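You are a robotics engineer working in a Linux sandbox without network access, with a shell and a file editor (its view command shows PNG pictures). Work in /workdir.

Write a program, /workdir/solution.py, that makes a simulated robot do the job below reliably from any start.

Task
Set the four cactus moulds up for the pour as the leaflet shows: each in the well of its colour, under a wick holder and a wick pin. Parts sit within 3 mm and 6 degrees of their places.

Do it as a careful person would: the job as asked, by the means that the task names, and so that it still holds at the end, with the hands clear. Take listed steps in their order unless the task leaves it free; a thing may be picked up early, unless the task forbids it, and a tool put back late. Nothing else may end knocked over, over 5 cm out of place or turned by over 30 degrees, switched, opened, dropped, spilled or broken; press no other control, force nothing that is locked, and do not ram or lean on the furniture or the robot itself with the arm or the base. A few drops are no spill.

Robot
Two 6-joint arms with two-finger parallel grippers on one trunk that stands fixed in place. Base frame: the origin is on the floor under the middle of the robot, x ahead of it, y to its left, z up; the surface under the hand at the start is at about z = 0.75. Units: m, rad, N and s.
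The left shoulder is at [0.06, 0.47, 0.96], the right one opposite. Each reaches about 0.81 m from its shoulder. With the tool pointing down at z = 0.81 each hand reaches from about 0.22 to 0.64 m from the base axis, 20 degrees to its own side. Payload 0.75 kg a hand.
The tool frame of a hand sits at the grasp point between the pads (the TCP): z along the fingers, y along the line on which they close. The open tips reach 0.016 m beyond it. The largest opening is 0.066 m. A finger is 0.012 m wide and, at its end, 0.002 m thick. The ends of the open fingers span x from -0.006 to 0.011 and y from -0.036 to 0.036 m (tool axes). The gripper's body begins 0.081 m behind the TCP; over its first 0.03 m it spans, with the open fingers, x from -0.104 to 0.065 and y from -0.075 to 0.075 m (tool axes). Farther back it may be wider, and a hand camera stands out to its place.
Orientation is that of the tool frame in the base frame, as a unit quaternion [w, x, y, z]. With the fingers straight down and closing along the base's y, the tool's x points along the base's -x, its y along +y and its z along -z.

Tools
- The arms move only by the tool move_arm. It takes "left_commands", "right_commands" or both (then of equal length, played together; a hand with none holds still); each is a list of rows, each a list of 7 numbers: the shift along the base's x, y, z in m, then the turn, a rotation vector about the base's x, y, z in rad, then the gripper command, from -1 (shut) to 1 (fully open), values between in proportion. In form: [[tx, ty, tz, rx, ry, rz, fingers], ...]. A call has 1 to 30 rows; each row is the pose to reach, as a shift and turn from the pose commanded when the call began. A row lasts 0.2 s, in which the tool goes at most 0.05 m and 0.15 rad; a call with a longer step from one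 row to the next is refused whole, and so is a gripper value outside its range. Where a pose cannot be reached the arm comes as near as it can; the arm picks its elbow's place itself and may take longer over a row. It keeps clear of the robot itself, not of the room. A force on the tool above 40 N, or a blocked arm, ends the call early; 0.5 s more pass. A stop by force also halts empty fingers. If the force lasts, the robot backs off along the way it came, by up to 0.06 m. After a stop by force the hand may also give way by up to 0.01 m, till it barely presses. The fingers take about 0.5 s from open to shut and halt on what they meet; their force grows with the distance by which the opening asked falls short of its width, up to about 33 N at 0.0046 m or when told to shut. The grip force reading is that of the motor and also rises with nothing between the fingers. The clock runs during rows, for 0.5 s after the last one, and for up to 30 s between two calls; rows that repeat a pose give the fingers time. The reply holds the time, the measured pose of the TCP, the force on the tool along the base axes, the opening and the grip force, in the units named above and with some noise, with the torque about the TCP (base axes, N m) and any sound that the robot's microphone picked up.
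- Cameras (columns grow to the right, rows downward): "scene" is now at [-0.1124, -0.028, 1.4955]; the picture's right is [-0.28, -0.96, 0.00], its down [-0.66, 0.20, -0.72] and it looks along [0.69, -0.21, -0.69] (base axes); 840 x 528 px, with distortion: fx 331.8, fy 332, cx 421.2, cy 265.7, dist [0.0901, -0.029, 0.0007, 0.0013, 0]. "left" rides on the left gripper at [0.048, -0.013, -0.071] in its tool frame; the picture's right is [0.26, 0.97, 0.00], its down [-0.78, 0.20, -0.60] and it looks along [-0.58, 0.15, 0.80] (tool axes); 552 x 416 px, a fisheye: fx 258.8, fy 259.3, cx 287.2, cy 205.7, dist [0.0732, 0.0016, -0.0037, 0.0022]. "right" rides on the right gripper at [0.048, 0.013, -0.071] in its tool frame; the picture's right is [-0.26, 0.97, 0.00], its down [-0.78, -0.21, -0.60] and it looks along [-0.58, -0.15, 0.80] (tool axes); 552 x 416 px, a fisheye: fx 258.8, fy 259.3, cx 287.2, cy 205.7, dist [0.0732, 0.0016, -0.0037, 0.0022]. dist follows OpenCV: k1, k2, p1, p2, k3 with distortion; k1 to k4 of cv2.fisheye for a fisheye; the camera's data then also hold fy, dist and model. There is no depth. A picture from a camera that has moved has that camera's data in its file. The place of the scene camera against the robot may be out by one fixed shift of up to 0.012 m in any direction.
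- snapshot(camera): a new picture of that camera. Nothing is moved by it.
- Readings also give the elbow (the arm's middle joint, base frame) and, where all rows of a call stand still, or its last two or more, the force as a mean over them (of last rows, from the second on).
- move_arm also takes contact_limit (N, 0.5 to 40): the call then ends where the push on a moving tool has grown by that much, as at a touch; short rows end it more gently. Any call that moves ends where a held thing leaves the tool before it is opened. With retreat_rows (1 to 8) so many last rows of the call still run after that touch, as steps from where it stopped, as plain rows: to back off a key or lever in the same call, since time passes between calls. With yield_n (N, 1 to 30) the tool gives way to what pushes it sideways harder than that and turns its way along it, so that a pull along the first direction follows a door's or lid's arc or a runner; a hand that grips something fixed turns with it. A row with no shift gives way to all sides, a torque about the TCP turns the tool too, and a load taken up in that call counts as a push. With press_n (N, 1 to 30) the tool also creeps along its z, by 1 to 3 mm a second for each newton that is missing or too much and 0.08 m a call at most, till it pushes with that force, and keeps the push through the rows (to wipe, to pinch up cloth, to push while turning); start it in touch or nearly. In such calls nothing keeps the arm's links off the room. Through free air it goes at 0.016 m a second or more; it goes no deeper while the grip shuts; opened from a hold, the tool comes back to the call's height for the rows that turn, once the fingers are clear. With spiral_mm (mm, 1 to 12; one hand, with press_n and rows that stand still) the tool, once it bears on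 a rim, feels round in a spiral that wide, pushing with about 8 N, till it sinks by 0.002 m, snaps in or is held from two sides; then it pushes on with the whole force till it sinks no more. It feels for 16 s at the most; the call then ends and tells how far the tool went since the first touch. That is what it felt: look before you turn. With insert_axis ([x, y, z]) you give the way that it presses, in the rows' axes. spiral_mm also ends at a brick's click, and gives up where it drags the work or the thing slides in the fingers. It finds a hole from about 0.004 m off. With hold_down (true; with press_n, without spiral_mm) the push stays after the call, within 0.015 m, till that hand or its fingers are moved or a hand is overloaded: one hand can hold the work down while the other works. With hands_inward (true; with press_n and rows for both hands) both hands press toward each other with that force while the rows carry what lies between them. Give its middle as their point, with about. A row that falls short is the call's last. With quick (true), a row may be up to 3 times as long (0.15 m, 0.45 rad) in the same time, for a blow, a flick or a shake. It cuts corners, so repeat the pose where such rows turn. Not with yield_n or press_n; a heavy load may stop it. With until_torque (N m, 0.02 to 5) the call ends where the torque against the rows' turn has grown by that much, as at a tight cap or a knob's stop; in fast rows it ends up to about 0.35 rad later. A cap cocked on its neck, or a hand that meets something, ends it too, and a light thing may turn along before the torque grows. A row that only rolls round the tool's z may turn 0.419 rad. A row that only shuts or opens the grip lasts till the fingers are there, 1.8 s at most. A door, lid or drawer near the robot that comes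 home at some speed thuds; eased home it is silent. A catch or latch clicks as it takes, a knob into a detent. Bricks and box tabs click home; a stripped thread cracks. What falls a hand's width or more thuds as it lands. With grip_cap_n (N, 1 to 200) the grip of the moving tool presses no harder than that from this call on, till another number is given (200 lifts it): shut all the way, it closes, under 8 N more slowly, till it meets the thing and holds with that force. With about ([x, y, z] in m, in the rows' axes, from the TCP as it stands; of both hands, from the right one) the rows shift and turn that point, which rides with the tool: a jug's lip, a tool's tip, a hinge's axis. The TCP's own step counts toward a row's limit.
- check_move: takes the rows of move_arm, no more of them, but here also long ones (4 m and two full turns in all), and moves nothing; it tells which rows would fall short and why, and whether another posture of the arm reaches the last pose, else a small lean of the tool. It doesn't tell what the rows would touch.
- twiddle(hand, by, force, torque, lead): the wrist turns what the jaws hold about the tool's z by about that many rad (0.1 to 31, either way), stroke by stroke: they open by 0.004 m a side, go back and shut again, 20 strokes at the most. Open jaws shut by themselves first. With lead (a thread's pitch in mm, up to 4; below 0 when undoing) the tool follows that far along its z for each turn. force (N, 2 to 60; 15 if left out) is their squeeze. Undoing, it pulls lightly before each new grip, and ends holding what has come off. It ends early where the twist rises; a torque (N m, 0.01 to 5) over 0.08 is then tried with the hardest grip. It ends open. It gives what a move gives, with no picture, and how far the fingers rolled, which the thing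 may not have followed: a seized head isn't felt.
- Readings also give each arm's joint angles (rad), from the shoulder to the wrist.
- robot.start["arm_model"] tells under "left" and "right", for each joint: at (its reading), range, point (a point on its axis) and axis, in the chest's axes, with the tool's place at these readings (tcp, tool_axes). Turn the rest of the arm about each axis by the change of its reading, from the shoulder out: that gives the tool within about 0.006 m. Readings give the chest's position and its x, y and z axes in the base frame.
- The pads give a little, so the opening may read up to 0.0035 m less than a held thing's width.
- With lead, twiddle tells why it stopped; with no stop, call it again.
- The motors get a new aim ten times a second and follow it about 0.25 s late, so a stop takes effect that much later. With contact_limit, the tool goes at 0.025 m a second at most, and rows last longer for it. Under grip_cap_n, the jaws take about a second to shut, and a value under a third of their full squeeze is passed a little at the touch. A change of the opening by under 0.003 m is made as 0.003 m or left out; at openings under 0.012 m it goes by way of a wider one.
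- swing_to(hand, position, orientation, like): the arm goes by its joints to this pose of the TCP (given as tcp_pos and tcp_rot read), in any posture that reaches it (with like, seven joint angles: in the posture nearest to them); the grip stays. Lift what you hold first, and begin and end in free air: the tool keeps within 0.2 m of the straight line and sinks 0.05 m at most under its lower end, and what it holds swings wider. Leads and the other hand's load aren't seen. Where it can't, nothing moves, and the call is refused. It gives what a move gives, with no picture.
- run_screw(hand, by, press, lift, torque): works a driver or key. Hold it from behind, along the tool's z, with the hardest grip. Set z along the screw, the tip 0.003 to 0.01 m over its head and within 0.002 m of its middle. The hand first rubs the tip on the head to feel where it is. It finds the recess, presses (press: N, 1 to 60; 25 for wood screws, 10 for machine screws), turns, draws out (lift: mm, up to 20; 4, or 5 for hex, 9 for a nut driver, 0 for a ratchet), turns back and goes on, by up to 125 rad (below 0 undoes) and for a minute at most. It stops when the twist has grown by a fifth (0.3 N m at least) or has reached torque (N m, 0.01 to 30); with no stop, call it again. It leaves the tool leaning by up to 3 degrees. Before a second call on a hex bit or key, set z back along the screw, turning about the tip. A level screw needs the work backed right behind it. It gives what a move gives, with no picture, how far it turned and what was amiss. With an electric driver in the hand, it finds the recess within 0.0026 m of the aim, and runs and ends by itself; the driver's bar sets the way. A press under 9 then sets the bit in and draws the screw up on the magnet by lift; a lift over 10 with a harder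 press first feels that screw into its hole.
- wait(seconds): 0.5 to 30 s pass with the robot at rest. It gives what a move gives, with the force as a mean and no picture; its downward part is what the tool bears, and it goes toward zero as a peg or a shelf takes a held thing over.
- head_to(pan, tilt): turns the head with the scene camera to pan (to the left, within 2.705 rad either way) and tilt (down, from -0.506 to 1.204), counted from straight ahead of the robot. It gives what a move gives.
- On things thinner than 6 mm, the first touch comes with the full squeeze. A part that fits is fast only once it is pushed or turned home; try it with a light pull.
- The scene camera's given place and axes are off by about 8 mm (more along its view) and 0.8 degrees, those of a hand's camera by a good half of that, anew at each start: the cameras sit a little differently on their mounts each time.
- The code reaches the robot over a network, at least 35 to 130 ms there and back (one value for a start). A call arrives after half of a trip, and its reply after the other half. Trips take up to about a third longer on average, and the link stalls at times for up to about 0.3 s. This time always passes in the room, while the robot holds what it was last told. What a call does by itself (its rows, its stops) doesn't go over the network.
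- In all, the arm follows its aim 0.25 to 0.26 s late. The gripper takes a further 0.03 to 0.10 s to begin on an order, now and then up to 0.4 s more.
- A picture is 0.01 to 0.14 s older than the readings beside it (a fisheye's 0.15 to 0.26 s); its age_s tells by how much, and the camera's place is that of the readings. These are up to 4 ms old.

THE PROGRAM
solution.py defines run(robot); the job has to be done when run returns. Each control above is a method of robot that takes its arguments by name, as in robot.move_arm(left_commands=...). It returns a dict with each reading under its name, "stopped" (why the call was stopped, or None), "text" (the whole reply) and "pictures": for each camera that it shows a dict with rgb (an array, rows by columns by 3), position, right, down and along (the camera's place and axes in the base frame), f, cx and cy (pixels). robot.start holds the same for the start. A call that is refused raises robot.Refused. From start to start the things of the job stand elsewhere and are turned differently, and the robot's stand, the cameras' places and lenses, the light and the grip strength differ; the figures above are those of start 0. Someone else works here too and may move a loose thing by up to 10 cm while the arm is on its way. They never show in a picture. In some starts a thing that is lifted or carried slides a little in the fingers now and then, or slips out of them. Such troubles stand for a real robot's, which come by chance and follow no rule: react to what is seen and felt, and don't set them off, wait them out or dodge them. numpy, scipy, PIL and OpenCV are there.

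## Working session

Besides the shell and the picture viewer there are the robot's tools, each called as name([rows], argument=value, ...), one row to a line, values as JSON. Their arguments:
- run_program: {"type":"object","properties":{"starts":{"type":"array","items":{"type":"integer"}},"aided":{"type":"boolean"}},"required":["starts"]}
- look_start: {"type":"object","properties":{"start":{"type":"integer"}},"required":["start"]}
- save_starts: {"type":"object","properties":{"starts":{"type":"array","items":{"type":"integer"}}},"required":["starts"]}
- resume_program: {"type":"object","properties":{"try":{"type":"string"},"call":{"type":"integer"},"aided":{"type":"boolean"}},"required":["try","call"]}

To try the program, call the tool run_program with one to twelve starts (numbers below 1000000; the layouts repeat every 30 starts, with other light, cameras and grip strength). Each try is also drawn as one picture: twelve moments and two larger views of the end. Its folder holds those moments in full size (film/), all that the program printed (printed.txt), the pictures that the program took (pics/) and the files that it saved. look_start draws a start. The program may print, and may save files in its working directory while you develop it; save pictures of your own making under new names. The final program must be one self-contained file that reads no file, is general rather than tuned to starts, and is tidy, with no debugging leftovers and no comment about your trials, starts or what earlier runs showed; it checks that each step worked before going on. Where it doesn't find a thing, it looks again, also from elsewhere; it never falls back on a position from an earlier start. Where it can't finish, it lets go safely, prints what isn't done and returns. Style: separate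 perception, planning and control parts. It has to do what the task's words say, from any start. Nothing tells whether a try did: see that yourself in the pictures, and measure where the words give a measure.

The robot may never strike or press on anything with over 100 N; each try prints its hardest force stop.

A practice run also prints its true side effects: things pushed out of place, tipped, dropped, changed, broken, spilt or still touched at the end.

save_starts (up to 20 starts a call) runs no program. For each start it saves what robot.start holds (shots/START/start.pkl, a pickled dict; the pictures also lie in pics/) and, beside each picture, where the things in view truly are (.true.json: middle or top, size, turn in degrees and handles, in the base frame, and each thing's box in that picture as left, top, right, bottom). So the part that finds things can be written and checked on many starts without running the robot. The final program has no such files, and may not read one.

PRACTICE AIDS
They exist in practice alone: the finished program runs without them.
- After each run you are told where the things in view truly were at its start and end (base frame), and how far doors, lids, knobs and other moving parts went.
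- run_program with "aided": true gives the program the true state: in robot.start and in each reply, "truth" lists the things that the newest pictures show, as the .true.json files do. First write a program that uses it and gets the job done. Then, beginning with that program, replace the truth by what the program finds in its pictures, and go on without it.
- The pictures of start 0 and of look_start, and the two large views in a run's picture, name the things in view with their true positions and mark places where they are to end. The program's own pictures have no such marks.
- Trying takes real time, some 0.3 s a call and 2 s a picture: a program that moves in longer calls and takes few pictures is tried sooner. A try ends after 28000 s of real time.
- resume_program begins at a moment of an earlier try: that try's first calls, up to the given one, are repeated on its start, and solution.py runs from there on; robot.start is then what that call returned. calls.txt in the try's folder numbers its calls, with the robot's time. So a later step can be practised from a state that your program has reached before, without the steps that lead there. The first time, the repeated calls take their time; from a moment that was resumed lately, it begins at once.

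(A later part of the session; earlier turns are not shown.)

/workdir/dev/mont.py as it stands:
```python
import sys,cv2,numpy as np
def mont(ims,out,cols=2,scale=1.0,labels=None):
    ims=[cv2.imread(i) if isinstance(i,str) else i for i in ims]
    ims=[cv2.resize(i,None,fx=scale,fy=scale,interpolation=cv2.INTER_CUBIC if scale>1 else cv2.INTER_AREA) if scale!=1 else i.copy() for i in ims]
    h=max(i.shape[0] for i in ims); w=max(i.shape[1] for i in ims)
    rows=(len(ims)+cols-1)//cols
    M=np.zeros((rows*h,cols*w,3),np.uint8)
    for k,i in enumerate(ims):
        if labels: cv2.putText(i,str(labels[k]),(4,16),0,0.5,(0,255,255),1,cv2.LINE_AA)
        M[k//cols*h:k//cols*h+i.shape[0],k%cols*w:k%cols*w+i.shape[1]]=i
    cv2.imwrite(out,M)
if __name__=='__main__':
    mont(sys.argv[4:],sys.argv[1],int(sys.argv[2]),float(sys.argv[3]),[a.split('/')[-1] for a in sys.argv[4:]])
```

View /workdir/v/a.png

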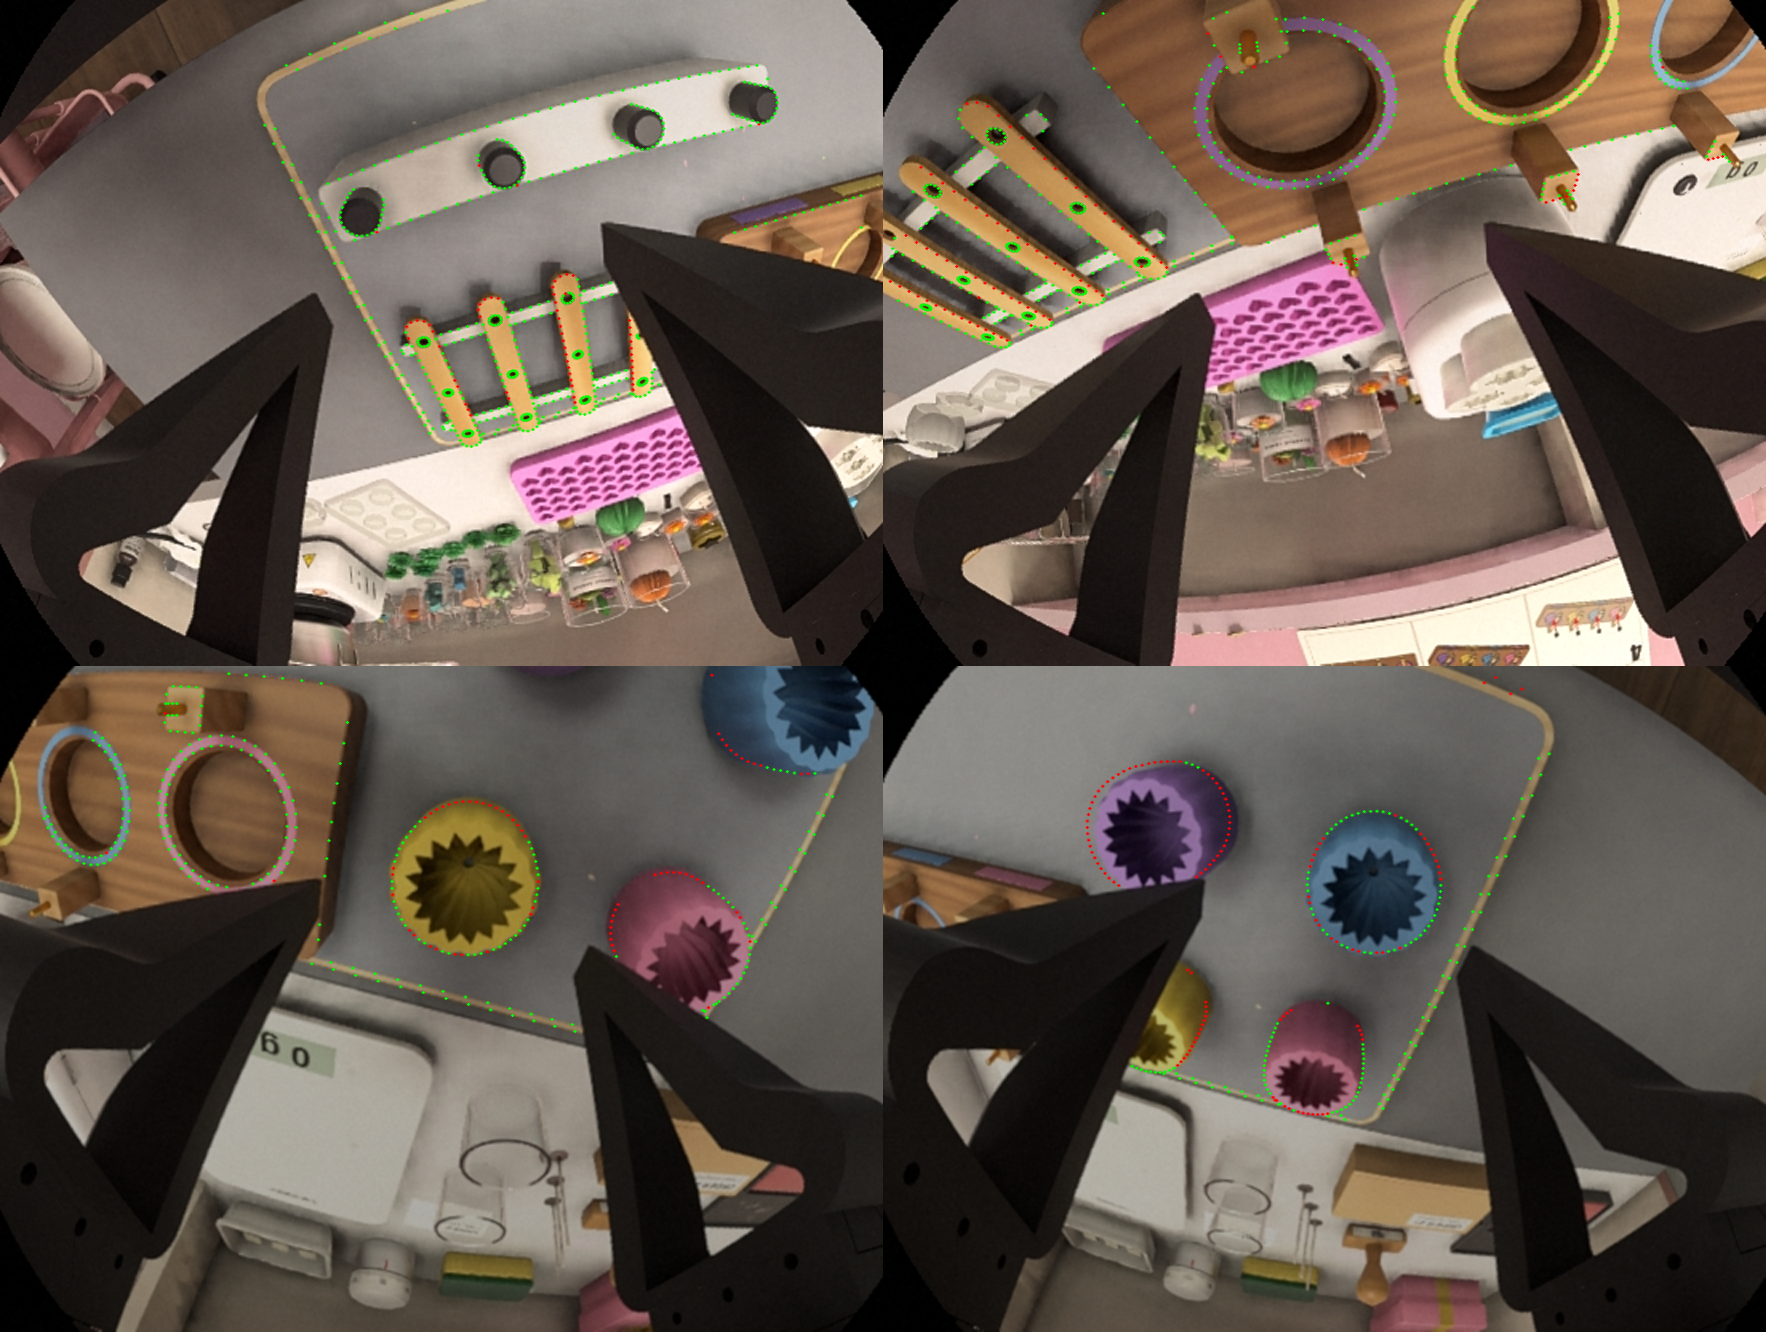

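```bash
cd /workdir; ls; ls dev src runs; cat src/00_geometry.py src/10_shapes.py
```

```text
dev
pics
runs
shots
solution.py
src
start0
v
dev:
base.py
cal0.py
cal1.pkl
cal1.py
cal2.pkl
cal2.py
edges.py
fing.pkl
fing0.py
fing1.pkl
fing1.py
kin.py
lib.py
mont.py
rect0.py
vis.py

runs:
003_start26
004_start0
005_start0
006_start0
006_start1
006_start3

src:
00_geometry.py
10_shapes.py
20_fitting.py
"""Sets four cactus moulds up for the pour: mould, wick holder and wick pin at each well.

Parts of the file:
  geometry    poses and rotations
  shapes      what the kit and the fingers look like
  perception  cameras, fitting shapes to pictures, finding things
  planning    the arm's kinematics, choice of hand and grasp
  control     moving a soft arm exactly
  the job     pick, place, check, and what to do after a mishap

A pose is a 4x4 matrix.  A small change of a pose is [turn, shift] in its own axes.
Lengths are in metres and angles in radians.
"""
from collections import namedtuple

import cv2
import numpy as np
from scipy.spatial import ConvexHull
from scipy.spatial.transform import Rotation

# ============================================================================ geometry

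MM = 1e-3
DEG = np.pi / 180
X, Y, Z = np.eye(3)


def turn(vector):
    """The rotation matrix of a rotation vector."""
    return cv2.Rodrigues(np.asarray(vector, float))[0]


def turn_vector(matrix):
    return Rotation.from_matrix(matrix).as_rotvec()


def pose(rotation=None, position=(0, 0, 0)):
    T = np.eye(4)
    T[:3, 3] = position
    if rotation is not None:
        T[:3, :3] = rotation
    return T


def inverse(T):
    return pose(T[:3, :3].T, -T[:3, :3].T @ T[:3, 3])


def transform(T, points):
    return np.asarray(points) @ T[:3, :3].T + T[:3, 3]


def nudged(T, change):
    return T @ pose(turn(change[:3]), change[3:])


def change_between(A, B):
    """The change that takes pose A to pose B."""
    D = inverse(A) @ B
    return np.r_[turn_vector(D[:3, :3]), D[:3, 3]]


def shifted(T, shift):
    """The pose T moved along the axes of the frame it is given in."""
    return pose(T[:3, :3], T[:3, 3] + shift)


def adjoint(T):
    """Takes a change given in the axes of T to the frame that T is given in."""
    R = T[:3, :3]
    return np.block([[R, np.zeros((3, 3))], [np.cross(T[:3, 3], R.T).T, R]])


def unit(v):
    return v / np.maximum(np.linalg.norm(v, axis=-1, keepdims=True), 1e-12)


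def angle_between(a, b):
    return float(np.arccos(np.clip(unit(a) @ unit(b), -1, 1)))


def heading(direction):
    return float(np.arctan2(direction[1], direction[0]))


def spread(turns, shifts):
    """A covariance of a pose from standard deviations in degrees and millimetres."""
    return np.diag(np.r_[np.broadcast_to(turns, 3) * DEG, np.broadcast_to(shifts, 3) * MM] ** 2)


# ============================================================================== shapes
# A shape gives the edges that show from a viewpoint, and the convex solids that hide
# what lies behind them.  Each has its origin in the middle of its foot, with z up.

COLOURS = ("purple", "yellow", "blue", "pink")
RGB = {
    "wood": (170, 115, 75), "wood side": (85, 55, 32), "post": (225, 170, 115),
    "post side": (135, 88, 48), "brass": (170, 100, 25), "board": (140, 138, 138),
    "border": (215, 180, 130), "white": (208, 198, 188), "white side": (125, 118, 108),
    "holder": (225, 172, 100), "hole": (95, 58, 35), "black": (45, 40, 42),
    "purple ring": (170, 120, 190), "yellow ring": (228, 198, 92),
    "blue ring": (155, 185, 220), "pink ring": (245, 162, 178),
    "purple": (135, 88, 165), "yellow": (205, 172, 48), "blue": (85, 135, 178), "pink": (205, 105, 135),
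}
DARK_FLOOR = 15.0           # added to a pixel's value before it is used in a ratio

# point, tangent, outward direction, expected colour step outward (zero: any) and weight
Edges = namedtuple("Edges", "point tangent outward step weight")


def log_colour(name):
    return np.log(np.array(RGB[name]) + DARK_FLOOR)


def colour_step(inner, outer):
    return log_colour(outer) - log_colour(inner)


def hue_step(inner, outer):
    """A colour step without its brightness, which shading makes unreliable."""
    step = colour_step(inner, outer)
    return step - step.mean()


def make_edges(point, tangent, outward, step, weight=1.0):
    shape = np.shape(point)
    return Edges(np.asarray(point), np.broadcast_to(tangent, shape), np.broadcast_to(outward, shape),
                 np.broadcast_to(step, shape), np.broadcast_to(weight, shape[:1]))


def join(parts):
    return Edges(*(np.concatenate(column) for column in zip(*parts)))


def select(edges, which):
    return Edges(*(column[which] for column in edges))


def moved_edges(edges, T):
    R = T[:3, :3]
    return Edges(transform(T, edges.point), edges.tangent @ R.T, edges.outward @ R.T, edges.step, edges.weight)


def line(a, b, count, outward, step, weight=1.0):
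    a, b = np.array(a, float), np.array(b, float)
    along = (np.arange(count)[:, None] + 0.5) / count
    return make_edges(a + (b - a) * along, unit(b - a), np.array(outward, float), step, weight)


def spokes(count, first=0.0, last=2 * np.pi):
    angle = first + (last - first) * (np.arange(count) + 0.5) / count
    return np.stack([np.cos(angle), np.sin(angle), 0 * angle], 1)


def circle(centre, radius, count, step, weight=1.0, first=0.0, last=2 * np.pi):
    out = spokes(count, first, last)
    return make_edges(np.array(centre) + radius * out, np.cross(Z, out), out, step, weight)


def rod_sides(foot, radius, low, high, count, eye, step, weight=1.0):
    """The two outlines of an upright rod, as seen from eye."""
    foot = np.array([foot[0], foot[1], 0.0])
    towards = (eye - foot) * [1, 1, 0]
    cosine = radius / max(np.linalg.norm(towards), 1.01 * radius)
    towards = unit(towards)
    parts = []
    for side in (-1, 1):
        out = towards * cosine + side * np.cross(Z, towards) * np.sqrt(1 - cosine ** 2)
        parts.append(line(foot + radius * out + Z * low, foot + radius * out + Z * high, count, out, step, weight))
    return join(parts)


def box_top(centre, half, height, inset, pitch, eye, to_side, to_ground, weight=1.0):
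    """The rim of a box's top.  A rim whose side face shows only as a sliver is left out."""
    centre, parts = np.array(centre, float), []
    for axis in (0, 1):
        along, reach = np.eye(3)[1 - axis], half[1 - axis] - inset
        for side in (-1, 1):
            out = side * np.eye(3)[axis]
            middle = centre + out * half[axis]
            rim = line(middle - along * reach, middle + along * reach, max(2, int(2 * reach / pitch)), out, to_ground, weight)
            sight = eye - rim.point
            side_angle = height * (sight @ out) / np.sum(sight ** 2, 1)
            rim = rim._replace(step=np.where(side_angle[:, None] > 0, to_side, to_ground))
            parts.append(select(rim, (side_angle < 0) | (side_angle > 0.012)))
    return join(parts)


def outline(points, eye, count, step, weight=1.0):
    """The outline of the convex body round these points, as seen from eye."""
    axis = unit(points.mean(0) - eye)
    across = unit(np.cross(axis, np.eye(3)[np.argmin(np.abs(axis))]))
    plane = np.array([across, np.cross(axis, across)])
    flat = (points - eye) @ plane.T / ((points - eye) @ axis)[:, None]
    corner = ConvexHull(flat).vertices
    after = np.roll(corner, -1)
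    sides = flat[after] - flat[corner]
    length = np.linalg.norm(sides, axis=1)
    ends = np.cumsum(length)
    at = (np.arange(count) + 0.5) / count * ends[-1]
    k = np.searchsorted(ends, at)
    share = ((at - ends[k]) / length[k] + 1)[:, None]
    first, second = points[corner[k]], points[after[k]]
    outward = unit(sides[k] @ [[0, -1], [1, 0]]) @ plane
    return make_edges(first + share * (second - first), unit(second - first), outward, step, weight)


def lathe(profile, count=36):
    """Points on a body of revolution with this list of (radius, height)."""
    return np.vstack([radius * spokes(count) + Z * height for radius, height in profile])


def solid(points):
    """The faces (normal, offset) of the convex body round these points."""
    return np.unique(np.round(ConvexHull(points).equations, 7), axis=0)


def box_corners(centre, half_x, half_y, low, high):
    return np.array([[centre[0] + i * half_x, centre[1] + j * half_y, z]
                     for i in (-1, 1) for j in (-1, 1) for z in (low, high)])


class Stand:
    """The wooden stand: four wells along y, each ringed in its colour, between two posts with pegs."""
    HALF = (53.8 * MM, 164.9 * MM)
    TOP, WELL_FLOOR, POST_TOP, PEG_TOP = 22.4 * MM, 8 * MM, 49 * MM, 60 * MM
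    RING, WELL = (28.13 * MM, 31.8 * MM), 26.4 * MM
    POST_X, POST_HALF, PEG = 41 * MM, 6.85 * MM, 1.73 * MM
    WELL_Y = dict(zip(COLOURS, (-120 * MM, -40 * MM, 40 * MM, 120 * MM)))

    def __init__(self):
        self.posts = [(side * self.POST_X, y) for y in self.WELL_Y.values() for side in (-1, 1)]
        self.solids = [solid(box_corners(post, 7 * MM, 7 * MM, 0, self.POST_TOP - 0.3 * MM)) for post in self.posts]
        self.solids.append(solid(box_corners((0, 0), *self.HALF, 0, self.TOP - 0.5 * MM)))

    def edges(self, eye):
        parts = [box_top((0, 0, self.TOP - 0.4 * MM), self.HALF, self.TOP, 8 * MM, 7 * MM, eye,
                         colour_step("wood", "wood side"), hue_step("wood", "board"), 0.4)]
        for colour, y in self.WELL_Y.items():
            step = colour_step("wood", colour + " ring")
            parts.append(circle((0, y, self.TOP), self.RING[0], 40, step))
            parts.append(circle((0, y, self.TOP), self.RING[1], 40, -step))
        for post in self.posts:
            parts.append(box_top((*post, self.POST_TOP), (self.POST_HALF,) * 2, self.POST_TOP - self.TOP, 1 * MM,
                                 2.9 * MM, eye, colour_step("post", "post side"), colour_step("post", "wood")))
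            parts.append(rod_sides(post, self.PEG, self.POST_TOP + 2 * MM, self.PEG_TOP - 3 * MM, 3, eye,
                                   colour_step("brass", "post"), 0.7))
        return join(parts)


class Board:
    """The board under the kit, with its border, the holders' rails and the pins' block."""
    HALF, BORDER = (130 * MM, 360 * MM), 3.7 * MM
    RAILS = ((25 * MM, -270 * MM), (95 * MM, -270 * MM))
    RAIL_HALF, RAIL_TOP = (3.9 * MM, 75 * MM), 12 * MM
    BLOCK, BLOCK_HALF, BLOCK_TOP = (-70 * MM, -245 * MM), (11.9 * MM, 90 * MM), 47 * MM

    def __init__(self):
        self.solids = [solid(box_corners(self.BLOCK, *self.BLOCK_HALF, 0, self.BLOCK_TOP - 0.3 * MM))]

    def edges(self, eye):
        step = colour_step("board", "border")
        inner = np.array(self.HALF) - self.BORDER
        to_side, to_board = colour_step("white", "white side"), colour_step("white", "board")
        parts = []
        for half, sign in ((inner, 1), (self.HALF, -1)):
            for axis in (0, 1):
                along = np.eye(3)[1 - axis] * (half[1 - axis] - 15 * MM)
                for side in (-1, 1):
                    out = side * np.eye(3)[axis]
                    middle = out * half[axis]
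                    parts.append(line(middle - along, middle + along, (60, 24)[axis], out, sign * step, 0.7))
        for rail in self.RAILS:
            parts.append(box_top((*rail, self.RAIL_TOP), self.RAIL_HALF, self.RAIL_TOP, 1.5 * MM, 5 * MM, eye,
                                 to_side, to_board, 0.7))
        parts.append(box_top((*self.BLOCK, self.BLOCK_TOP), self.BLOCK_HALF, self.BLOCK_TOP, 3 * MM, 4.5 * MM, eye,
                             to_side, to_board))
        return join(parts)


class Mould:
    """A ribbed cup that narrows at its foot."""
    RADIUS, HEIGHT = 25.5 * MM, 40 * MM
    PROFILE = ((21 * MM, 0), (24.5 * MM, 8 * MM), (25.2 * MM, 20 * MM), (25 * MM, 32 * MM), (23.5 * MM, 40 * MM))

    def __init__(self, colour):
        self.colour = colour
        self.points = lathe(self.PROFILE)
        self.solids = [solid(lathe([(23.5 * MM, 2 * MM), (23.5 * MM, 39 * MM)], 12))]

    def edges(self, eye):
        return outline(self.points, eye, 70, hue_step(self.colour, "board"))


class Holder:
    """A flat stick along x with round ends and three holes."""
    HALF_LENGTH, HALF_WIDTH, HEIGHT = 55.6 * MM, 6.9 * MM, 5 * MM
    HOLES = ((-41 * MM, 3.23 * MM), (0.0, 2.74 * MM), (41 * MM, 3.23 * MM))

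    def __init__(self):
        self.solids = [solid(box_corners((0, 0), 53 * MM, 6.8 * MM, 0, self.HEIGHT - 0.3 * MM))]

    def edges(self, eye):
        top, straight = self.HEIGHT, self.HALF_LENGTH - self.HALF_WIDTH
        step = hue_step("holder", "board")
        parts = [circle((x, 0, top), radius, 12, colour_step("hole", "holder"), 1.3) for x, radius in self.HOLES]
        for side in (-1, 1):
            y = side * self.HALF_WIDTH
            parts.append(line((-straight, y, top), (straight, y, top), 18, side * Y, step, 0.7))
            first = -side * np.pi / 2
            parts.append(circle((side * straight, 0, top), self.HALF_WIDTH, 6, step, 0.7, first, first + np.pi))
        return join(parts)


class Pin:
    """A thin shaft under a black head.  Its origin is the tip."""
    LENGTH, SHAFT, HEAD_RADIUS = 60 * MM, 44 * MM, 6.8 * MM

    def __init__(self):
        self.points = lathe(((self.HEAD_RADIUS, self.SHAFT), (self.HEAD_RADIUS, self.LENGTH - 1.5 * MM),
                             (self.HEAD_RADIUS - 1.5 * MM, self.LENGTH)), 24)
        self.solids = [solid(lathe(((6.2 * MM, self.SHAFT + 0.5 * MM), (6.2 * MM, self.LENGTH - 1 * MM)), 8))]

    def edges(self, eye):
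        return outline(self.points, eye, 28, colour_step("black", "white side"))


class Fingers:
    """The two fingers at some opening, in the tool frame."""
    TIP_X, TIP_Z = 2.5 * MM, 16 * MM
    WEDGE = np.array([[-1.2, 0, 16], [7, 0, 16], [-1.2, 2, 16], [8.4, 2, 16], [-29, 6, -60], [27, 7, -60],
                      [-25, 35, -60], [23.5, 35, -60]]) * MM
    KNUCKLE = np.array([[x, y, z] for y in (5, 35) for x, z in ((18, -25), (29, -38), (32, -50), (28, -65), (0, -65))]) * MM

    def __init__(self, width):
        self.width = width
        self.solids = [solid((part + Y * width / 2) * [1, side, 1]) for side in (-1, 1) for part in (self.WEDGE, self.KNUCKLE)]

    def edges(self, eye):
        lines = (((9.06, 3.42, 12.72), (14.09, 14.55, -12.7), 12, (1, 1, 0)),
                 ((4.6, 0, 16), (0.2, 0, 16.05), 5, (0, 0, 1)),
                 ((-2.7, 0.32, 12), (-20.8, 5.37, -37.3), 14, (-1, -1, 0)))
        parts = []
        for side in (-1, 1):
            for a, b, count, outward in lines:
                a, b = ((np.array(end) * MM + Y * self.width / 2) * [1, side, 1] for end in (a, b))
                parts.append(line(a, b, count, np.array(outward) * [1, side, 1], colour_step("black", "board")))
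        return join(parts)
```

```bash
cd /workdir; cat src/20_fitting.py; cat dev/lib.py dev/kin.py dev/base.py dev/cal2.py
```

```text
# ========================================================================== perception

class View:
    """One picture, with the lens that took it and the pose that the robot read for it."""

    def __init__(self, picture):
        self.rgb = np.asarray(picture["rgb"])
        self.image = cv2.GaussianBlur(self.rgb.astype(np.float32), (0, 0), 0.7)
        self.size = np.array(self.rgb.shape[1::-1])
        self.focal = np.array([picture["f"], picture.get("fy", picture["f"])])
        self.centre = np.array([picture["cx"], picture["cy"]])
        self.lens = np.r_[np.array(picture.get("dist", ()), float), np.zeros(5)]
        self.fisheye = picture.get("model") == "fisheye"
        axes = np.array([picture["right"], picture["down"], picture["along"]]).T
        self.read = pose(Rotation.from_matrix(axes).as_matrix(), picture["position"])

    def project(self, points):
        """Pixels of points that are given in the camera's frame."""
        k = self.lens
        if self.fisheye:
            r = np.maximum(np.hypot(points[..., 0], points[..., 1]), 1e-12)
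            angle = np.minimum(np.arctan2(r, points[..., 2]), 1.6)
            q = angle ** 2
            flat = points[..., :2] * (angle * (1 + q * (k[0] + q * (k[1] + q * (k[2] + q * k[3])))) / r)[..., None]
        else:
            x, y = np.moveaxis(points[..., :2] / np.maximum(points[..., 2:], 1e-3), -1, 0)
            q = np.minimum(x * x + y * y, 2.5)
            gain = 1 + q * (k[0] + q * (k[1] + q * k[4]))
            flat = np.stack([x * gain + 2 * k[2] * x * y + k[3] * (q + 2 * x * x),
                             y * gain + k[2] * (q + 2 * y * y) + 2 * k[3] * x * y], -1)
        return flat * self.focal + self.centre

    def slopes(self, points):
        """How the pixels of these points move with the points, (n, 2, 3)."""
        here = self.project(points)
        return np.stack([(self.project(points + 1e-5 * axis) - here) / 1e-5 for axis in np.eye(3)], -1)

    def shows(self, pixels, margin=4):
        inside = np.all((pixels > margin) & (pixels < self.size - 1 - margin), -1)
        if self.fisheye:
            inside &= np.linalg.norm(pixels - self.size / 2, axis=-1) < 0.5 * self.size[0]
        return inside

    def sample(self, pixels, image=None):
        grid = np.asarray(pixels, np.float32).reshape(len(pixels), -1, 2)
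        values = cv2.remap(self.image if image is None else image, grid[..., 0], grid[..., 1],
                           cv2.INTER_LINEAR, borderMode=cv2.BORDER_REPLICATE)
        return values.reshape(np.shape(pixels)[:-1] + (-1,))


class Body:
    """A shape at a pose; doubt is the covariance of that pose, or None where it counts as known."""

    def __init__(self, shape, at, doubt=None):
        self.shape, self.at, self.doubt = shape, at, doubt


def hidden(points, eye, bodies):
    """Which points a solid of these bodies hides from eye."""
    result = np.zeros(len(points), bool)
    for body in bodies:
        back = inverse(body.at)
        start = transform(back, points)
        way = transform(back, eye) - start
        for faces in body.shape.solids:
            height, rate = start @ faces[:, :3].T + faces[:, 3], way @ faces[:, :3].T
            crossing = -height / np.where(np.abs(rate) < 1e-12, 1e-12, rate)
            enter = np.where(rate < 0, crossing, 0).max(1)
            leave = np.where(rate >= 0, crossing, 1).min(1)
            result |= np.maximum(enter, 0) < np.minimum(leave, 1)
    return result


def visible_edges(view, camera, body, others, clearance=1.2 * MM):
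    """The edges of a body, in its own frame, that lie in the picture with nothing before or close beside them."""
    eye = camera[:3, 3]
    edges = body.shape.edges(transform(inverse(body.at), eye))
    edges = select(edges, view.shows(view.project(transform(inverse(camera) @ body.at, edges.point))))
    placed = moved_edges(edges, body.at)
    others = [other for other in others if other is not body]
    beside = np.vstack([placed.point + side * clearance * placed.outward for side in (-1, 1)])
    blocked = hidden(beside, eye, others).reshape(2, -1).any(0)
    if not isinstance(body.shape, Fingers):
        blocked |= hidden(placed.point + 0.3 * MM * placed.outward, eye, [body])
    return select(edges, ~blocked)


def edge_pixels(view, seen):
    """Pixels, outward picture normals and pixel slopes of edges given in the camera's frame."""
    slopes = view.slopes(seen.point)
    tangent = unit(np.einsum("nij,nj->ni", slopes, seen.tangent))
    normal = tangent @ [[0, -1], [1, 0]]
    normal *= np.sign(np.einsum("ni,nij,nj->n", normal, slopes, seen.outward) + 1e-9)[:, None]
    return view.project(seen.point), normal, slopes


def search_edges(view, pixels, normals, steps, reach):
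    """How far along its normal each edge truly lies, in pixels, and whether it was found."""
    offsets = np.arange(-reach - 1.5, reach + 1.51, 0.5)
    across = pixels[:, None] + offsets[:, None] * normals[:, None]
    along = (normals @ [[0, 1], [-1, 0]])[:, None]
    profile = sum(view.sample(across + k * along) for k in (-1, 0, 1)) / 3
    rise = profile[:, 4:] - profile[:, :-4]
    level = (profile[:, 4:] + profile[:, :-4]) / 2 + DARK_FLOOR
    expected = unit(steps)[:, None]
    free = ~steps.any(1)[:, None]

    def strength(gradient):
        match = np.sum(gradient * expected, 2)
        rest = gradient - match[..., None] * expected
        rest = np.linalg.norm(rest - rest.mean(2, keepdims=True), axis=2)
        return np.where(free, np.linalg.norm(gradient, axis=2), match - 0.5 * rest)

    offsets, rows = offsets[2:-2], np.arange(len(pixels))
    score = strength(rise / level)
    peak = (score[:, 1:-1] >= score[:, :-2]) & (score[:, 1:-1] >= score[:, 2:])
    full = np.where(free[:, 0], 0.3, 0.45 * np.linalg.norm(steps, axis=1))[:, None]
    merit = peak * np.minimum(score[:, 1:-1] / full, 1) * np.exp(-0.4 * (offsets[1:-1] / reach) ** 2)
    best = np.argmax(merit, 1) + 1
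    found = peak[rows, best - 1] & (score[rows, best] > np.maximum(0.2 * full[:, 0], 0.04))
    even = rise / level[rows, best][:, None]
    even = np.where(free, np.linalg.norm(even, axis=2), np.sum(even * expected, 2))
    near = np.clip(best[:, None] + [-1, 0, 1], 1, even.shape[1] - 2)
    best = near[rows, np.argmax(even[rows[:, None], near], 1)]
    before, top, after = (even[rows, best + k] for k in (-1, 0, 1))
    fraction = np.clip(0.5 * (before - after) / np.minimum(before - 2 * top + after, -1e-9), -1, 1)
    return offsets[best] + 0.5 * fraction, found


# camera pose and its covariance; per body: pose, covariance, edges matched, edges looked for
Fit = namedtuple("Fit", "camera doubt bodies")
BodyFit = namedtuple("BodyFit", "at doubt matched sought")
PIXEL_NOISE = 0.6


def fit(view, camera, doubt, bodies, blockers=(), first=None, reaches=(6, 4, 2.5, 1.5, 1.5)):
    """Adjusts the camera (if doubt is given) and each doubtful body till their edges lie on the picture's.

    The given poses are the prior.  first maps "camera" or a body to another pose to begin from.
    """
    first = first or {}
    priors = [camera] + [body.at for body in bodies]
    doubts = [doubt] + [body.doubt for body in bodies]
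    now = [first.get("camera", camera)] + [first.get(body, body.at) for body in bodies]
    free = [k for k, d in enumerate(doubts) if d is not None]
    place = {k: slice(6 * i, 6 * i + 6) for i, k in enumerate(free)}
    stiffness = np.zeros((6 * len(free),) * 2)
    for k in free:
        stiffness[place[k], place[k]] = np.linalg.inv(doubts[k])

    for round_, reach in enumerate(reaches):
        if round_ % 2 == 0:
            placed = [Body(body.shape, at) for body, at in zip(bodies, now[1:])]
            edges = [visible_edges(view, now[0], body, placed + list(blockers)) for body in placed]
        owner = np.repeat(np.arange(1, len(now)), [len(e.point) for e in edges])
        if not len(owner):
            return Fit(now[0], doubt, [BodyFit(body.at, body.doubt, 0, 0) for body in bodies])
        relative = [inverse(now[0]) @ at for at in now]
        seen = join([moved_edges(e, T) for e, T in zip(edges, relative[1:])])
        pixels, normals, slopes = edge_pixels(view, seen)
        offset, found = search_edges(view, pixels, normals, seen.step, reach)
        pull = np.einsum("ni,nij->nj", normals, slopes)
        lever = np.hstack([np.cross(seen.point, pull), pull])
        jacobian = np.zeros((len(owner), len(stiffness)))
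        for k in free:
            if k == 0:
                jacobian[:, place[k]] = -lever
            else:
                jacobian[owner == k, place[k]] = lever[owner == k] @ adjoint(relative[k])
        strayed = np.concatenate([change_between(priors[k], now[k]) for k in free] + [[]])
        change = np.zeros(len(stiffness))
        for scale in (0.8 * reach, 0.5 * reach, 0.3 * reach, 0.3 * reach):
            weight = found * seen.weight ** 2 / (1 + ((offset - jacobian @ change) / scale) ** 2) ** 2 / PIXEL_NOISE ** 2
            information = jacobian.T @ (jacobian * weight[:, None]) + stiffness
            change = np.linalg.solve(information, jacobian.T @ (weight * offset) - stiffness @ strayed)
        for k in free:
            now[k] = nudged(now[k], change[place[k]])

    matched = found & (np.abs(offset - jacobian @ change) < 1.0)
    covariance = np.linalg.inv(information)
    after = [covariance[place[k], place[k]] if k in place else None for k in range(len(now))]
    return Fit(now[0], after[0], [BodyFit(now[k], after[k], int(matched[owner == k].sum()), int((owner == k).sum()))
                                  for k in range(1, len(now))])


def rough_changes(view, seen, to_camera, doubt, count=3, limit=76):
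    """Likely changes of a pose whose doubt is too wide for fit, best first.

    seen are the edges in the camera's frame; to_camera takes a change of that pose to their motion in this frame.
    """
    if len(seen.point) < 8:
        return [np.zeros(6)]
    rng = np.random.default_rng(0)
    seen = select(seen, rng.permutation(len(seen.point))[:220])
    pixels, normals, slopes = edge_pixels(view, seen)
    motion = np.concatenate([np.cross(seen.point[:, None], slopes), slopes], 2) @ to_camera
    radius = int(np.clip(3 * np.sqrt(np.einsum("nij,jk,nik->n", motion, doubt, motion).max()), 12, limit) / 2)
    logs = np.log(cv2.GaussianBlur(view.image, (0, 0), 0.8) + DARK_FLOOR)
    rises = np.concatenate(np.gradient(logs, axis=(1, 0)), 2)
    rises = np.pad(rises, ((2 * radius + 2,) * 2, (2 * radius + 2,) * 2, (0, 0)))
    maps = np.empty((len(pixels), 2 * radius + 1, 2 * radius + 1), np.float32)
    for k, (u, v) in enumerate(np.round(pixels).astype(int) + 2):
        patch = rises[v:v + 4 * radius + 1, u:u + 4 * radius + 1]
        step = seen.step[k] if seen.step[k].any() else np.full(3, 0.3)
        match = patch @ np.outer(normals[k], step / (0.2 * step @ step)).astype(np.float32).ravel()
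        match = np.clip(match if seen.step[k].any() else np.abs(match), 0, 1)
        near = 0.5 * cv2.dilate(match, np.ones((3, 3))) + 0.5 * cv2.dilate(match, np.ones((7, 7)))
        maps[k] = near[::2, ::2]
    stiffness = np.linalg.inv(doubt)
    moves = (motion / 2).reshape(-1, 6).T.astype(np.float32)

    def merit(changes):
        cell = np.clip(changes.astype(np.float32) @ moves + (radius + 0.5), 0, 2 * radius).astype(np.int32)
        support = maps[np.arange(len(maps)), cell[:, 1::2], cell[:, ::2]].mean(1)
        return support - 0.004 * np.sum((changes @ stiffness) * changes, 1)

    metric = np.einsum("nij,nik->jk", motion, motion) / len(motion)

    def best_apart(changes, keep, apart):
        order = changes[np.argsort(-merit(changes))[:600]]
        kept = []
        while len(order) and len(kept) < keep:
            kept.append(order[0])
            gap = order - order[0]
            order = order[np.sum((gap @ metric) * gap, 1) > apart ** 2]
        return np.array(kept)

    changes = rng.standard_normal((12000, 6)) @ np.linalg.cholesky(doubt).T * 1.2
    for keep, pixels_off in ((40, 4.0), (20, 2.5), (10, 1.2)):
        kept = best_apart(changes, keep, pixels_off)
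        jitter = np.linalg.cholesky(np.linalg.inv(metric / pixels_off ** 2 + 2 * stiffness))
        changes = np.vstack([kept, np.repeat(kept, 100, 0) + rng.standard_normal((100 * len(kept), 6)) @ jitter.T * 0.7])
    return list(best_apart(changes, count, 4.0))


def share_matched(fits):
    return sum(f.matched for f in fits) / max(sum(f.sought for f in fits), 1)


def locate_camera(view, camera, doubt, bodies, blockers=()):
    """Fits a camera whose pose may be well off, trying the likely rough poses in turn."""
    everything = list(bodies) + list(blockers)
    seen = join([moved_edges(visible_edges(view, camera, body, everything), inverse(camera) @ body.at) for body in bodies])
    best = None
    for change in rough_changes(view, seen, -np.eye(6), doubt):
        result = fit(view, camera, doubt, bodies, blockers, {"camera": nudged(camera, change)})
        if best is None or sum(f.matched for f in result.bodies) > sum(f.matched for f in best.bodies):
            best = result
        if share_matched(best.bodies) > 0.7:
            break
    return best


def locate_body(view, camera, body, blockers=()):
    """Fits one body whose pose may be well off, from a known camera pose."""
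    relative = inverse(camera) @ body.at
    seen = moved_edges(visible_edges(view, camera, body, blockers), relative)
    best = None
    for change in rough_changes(view, seen, adjoint(relative), body.doubt):
        result = fit(view, camera, None, [body], blockers, {body: nudged(body.at, change)}, (4, 3, 2, 1.5, 1.5)).bodies[0]
        if best is None or result.matched > best.matched:
            best = result
        if share_matched([best]) > 0.8:
            break
    return best

import glob,pickle,sys,time,json
exec(''.join(open(f).read() for f in sorted(glob.glob('/workdir/src/*.py'))))
sys.path.insert(0,'/workdir/dev')
from mont import mont
np.set_printoptions(precision=2,suppress=True,linewidth=200)
def q2R(q): return Rotation.from_quat([q[1],q[2],q[3],q[0]]).as_matrix()
def dots(view,uv,scale=2,col=(0,255,0),im=None):
    if im is None: im=cv2.resize(view.rgb[...,::-1],None,fx=scale,fy=scale,interpolation=cv2.INTER_CUBIC)
    for u in np.asarray(uv).reshape(-1,2):
        if np.all(np.abs(u)<5000): cv2.circle(im,(int(((u[0]+.5)*scale-.5)*8),int(((u[1]+.5)*scale-.5)*8)),7,col,-1,cv2.LINE_AA,3)
    return im
def overlay(view,camera,bodies,blockers=(),scale=1.6):
    im=dots(view,[],scale)
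    for b in bodies:
        e=moved_edges(visible_edges(view,camera,b,list(bodies)+list(blockers)),inverse(camera)@b.at)
        if not len(e.point): continue
        px,n,_=edge_pixels(view,e); o,f=search_edges(view,px,n,e.step,1.5); g=f&(np.abs(o)<1)
        dots(view,px[g],scale,(0,255,0),im); dots(view,px[~g],scale,(0,0,255),im)
    return im
SC=np.array([57.296]*3+[1e3]*3)
def kit(S,d=True):
    S=np.array([S[0],S[1],0.759]); B=[Body(Stand(),pose(None,S)),Body(Board(),pose(None,S+[-0.06,0,0]))]
    B+=[Body(Holder(),pose(None,S+[0,-0.21-0.04*i,0.012])) for i in range(4)]
    B+=[Body(Pin(),pose(None,S+[-0.13,-0.17-0.05*i,0.003])) for i in range(4)]
    B+=[Body(Mould(c),pose(None,S+o),spread(0.01,[2,2,.01]) if d else None) for c,o in zip(COLOURS,([-.1,.217,0],[0,.217,0],[-.1,.305,0],[0,.305,0]))]
    return B
import numpy as np
from scipy.spatial.transform import Rotation as Rot
J=[0,1,3,4,5,6]
def q2R(q): return Rot.from_quat([q[1],q[2],q[3],q[0]]).as_matrix()
def rotv(v):
    a=np.linalg.norm(v)
    if a<1e-12: return np.eye(3)
    k=v/a; K=np.array([[0,-k[2],k[1]],[k[2],0,-k[0]],[-k[1],k[0],0]])
    return np.eye(3)+np.sin(a)*K+(1-np.cos(a))*K@K
def logR(R): return Rot.from_matrix(R).as_rotvec()
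class Kin:
    def __init__(s,m,chest=np.array([0,0,0.96])):
        s.q0=np.array(m['at'])[J]; s.pt=np.array(m['point'])[J]+chest; s.ax=np.array(m['axis'])[J]; s.ax/=np.linalg.norm(s.ax,axis=1)[:,None]
        s.tcp=np.array(m['tcp'])+chest; s.R=Rot.from_matrix(np.array(m['tool_axes']).T).as_matrix(); s.rng=np.array(m['range'])[J]
    def fk(s,q,jac=False):
        R=np.eye(3); t=np.zeros(3); P=[];A=[]
        for i in range(6):
            P.append(R@s.pt[i]+t); A.append(R@s.ax[i])
            Ri=rotv(s.ax[i]*(q[i]-s.q0[i])); t=t+R@(s.pt[i]-Ri@s.pt[i]); R=R@Ri
        p=R@s.tcp+t
        if jac:
            P=np.array(P);A=np.array(A)
            return p,R@s.R,np.vstack([np.cross(A,p-P).T,A.T])
        return p,R@s.R
    def ik(s,p,R,q):
        q=np.array(q,float)
        for i in range(30):
            pp,RR,Jm=s.fk(q,True); e=np.r_[p-pp,logR(R@RR.T)]
            if np.abs(e).max()<1e-7: break
            d=np.linalg.solve(Jm.T@Jm+1e-8*np.eye(6),Jm.T@e); q+=d*min(1,0.3/np.abs(d).max())
        return q
import numpy as np, time, pickle
from scipy.spatial.transform import Rotation as Rot
DOWN = np.diag([-1.,1.,-1.])
def q2R(q): return Rot.from_quat([q[1],q[2],q[3],q[0]]).as_matrix()
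class Ctl:
    def __init__(s, robot):
        s.r=robot; s.last=robot.start; s.grip={'left':1.,'right':1.}; s.log=[]
    def pose(s,h): return np.array(s.last[h+'_tcp_pos']), q2R(s.last[h+'_tcp_rot'])
    def rec(s,tag,r):
        d={k:v for k,v in r.items() if k not in('pictures',)}
        d['tag']=tag; s.log.append(d)
    def rel(s,h,d,rv=(0,0,0),g=None,step=0.03,hold=1,n=None,**kw):
        d=np.array(d,float); rv=np.array(rv,float)
        if g is not None: s.grip[h]=g
        n=n or max(1,int(np.ceil(max(np.linalg.norm(d)/step,np.linalg.norm(rv)/0.12))))
        rows=[[*(d*i/n),*(rv*i/n),s.grip[h]] for i in list(range(1,n+1))+[n]*hold]
        t=time.time()
        s.last=s.r.move_arm(**{h+'_commands':[[float(x) for x in r] for r in rows]},**kw)
        s.rec('move',s.last)
        return s.last
    def goto(s,h,p,R=DOWN,it=1,**kw):
        for i in range(it):
            p0,R0=s.pose(h)
            s.rel(h,np.array(p)-p0,Rot.from_matrix(R@R0.T).as_rotvec(),**kw)
            p1,R1=s.pose(h)
            print(h,'t',s.last['t'],'err mm',np.round((p1-p)*1e3,1),'deg',np.round(np.degrees(Rot.from_matrix(R1@R.T).as_rotvec()),2),s.last['stopped'],s.last[h+'_force'])
    def snap(s,cam,tag=''):
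        r=s.r.snapshot(camera=cam)
        d={k:v for k,v in r.items() if k!='pictures'}; d['tag']=tag; d['pic']=dict(r['pictures'][cam]); d['cam']=cam
        s.log.append(d)
        return r
    def save(s): pickle.dump(s.log,open('log.pkl','wb'))
exec(open('/workdir/dev/lib.py').read())
_,MNT=pickle.load(open('dev/fing1.pkl','rb')); _,NOM=None,None
sys.modules.setdefault('vis',__import__('vis'))
NOM=pickle.load(open('dev/fing.pkl','rb'))[1]
out=[];ims=[]
for s in (0,3,1):
    L=pickle.load(open(f'runs/006_start{s}/log.pkl','rb')); B=kit(L[0]['S'])
    for e in L:
        if 'pic' in e and e['cam']!='scene' and e['tag'] in('','grip1'):
            h=e['cam']; v=View(e['pic']); M=MNT[s,h]; tool=v.read@inverse(NOM[h]); cam=tool@M
            doubt=adjoint(inverse(M))@spread(3.5,7)@adjoint(inverse(M)).T
            t=time.time(); F=Fingers(last[h+'_gripper_width'])
            r=locate_camera(v,cam,doubt,B,[Body(F,tool)])
            r=fit(v,cam,doubt,B,[Body(F,r.camera@inverse(M))],{'camera':r.camera},(2,1.5,1.5))
            true=r.camera@inverse(M)
            out.append((s,h,np.array(last[h+'_joint angles']),tool,true,r,v,M,L[0]['S']))
            if s==0: print(h[0],(tool[:3,3]-L[0]['S'])*1e3//1,'rot(w)',turn_vector(true[:3,:3]@tool[:3,:3].T)*57.3,'pos',(true[:3,3]-tool[:3,3])*1e3,'m %.2f %d'%(share_matched(r.bodies),sum(b.sought for b in r.bodies)),'t %.1f'%(time.time()-t))
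            if len(out) in(5,12,29,31): ims.append(overlay(v,r.camera,B,[Body(F,true)]))
        elif 'left_tcp_pos' in e: last=e
print([round(share_matched(o[5].bodies),2) for o in out])
pickle.dump([(o[0],o[1],o[2],o[3],o[4],o[5].camera,share_matched(o[5].bodies),o[6].__dict__,o[7],o[8]) for o in out],open('dev/cal2.pkl','wb'))
mont(ims,'v/a.png',2)
```

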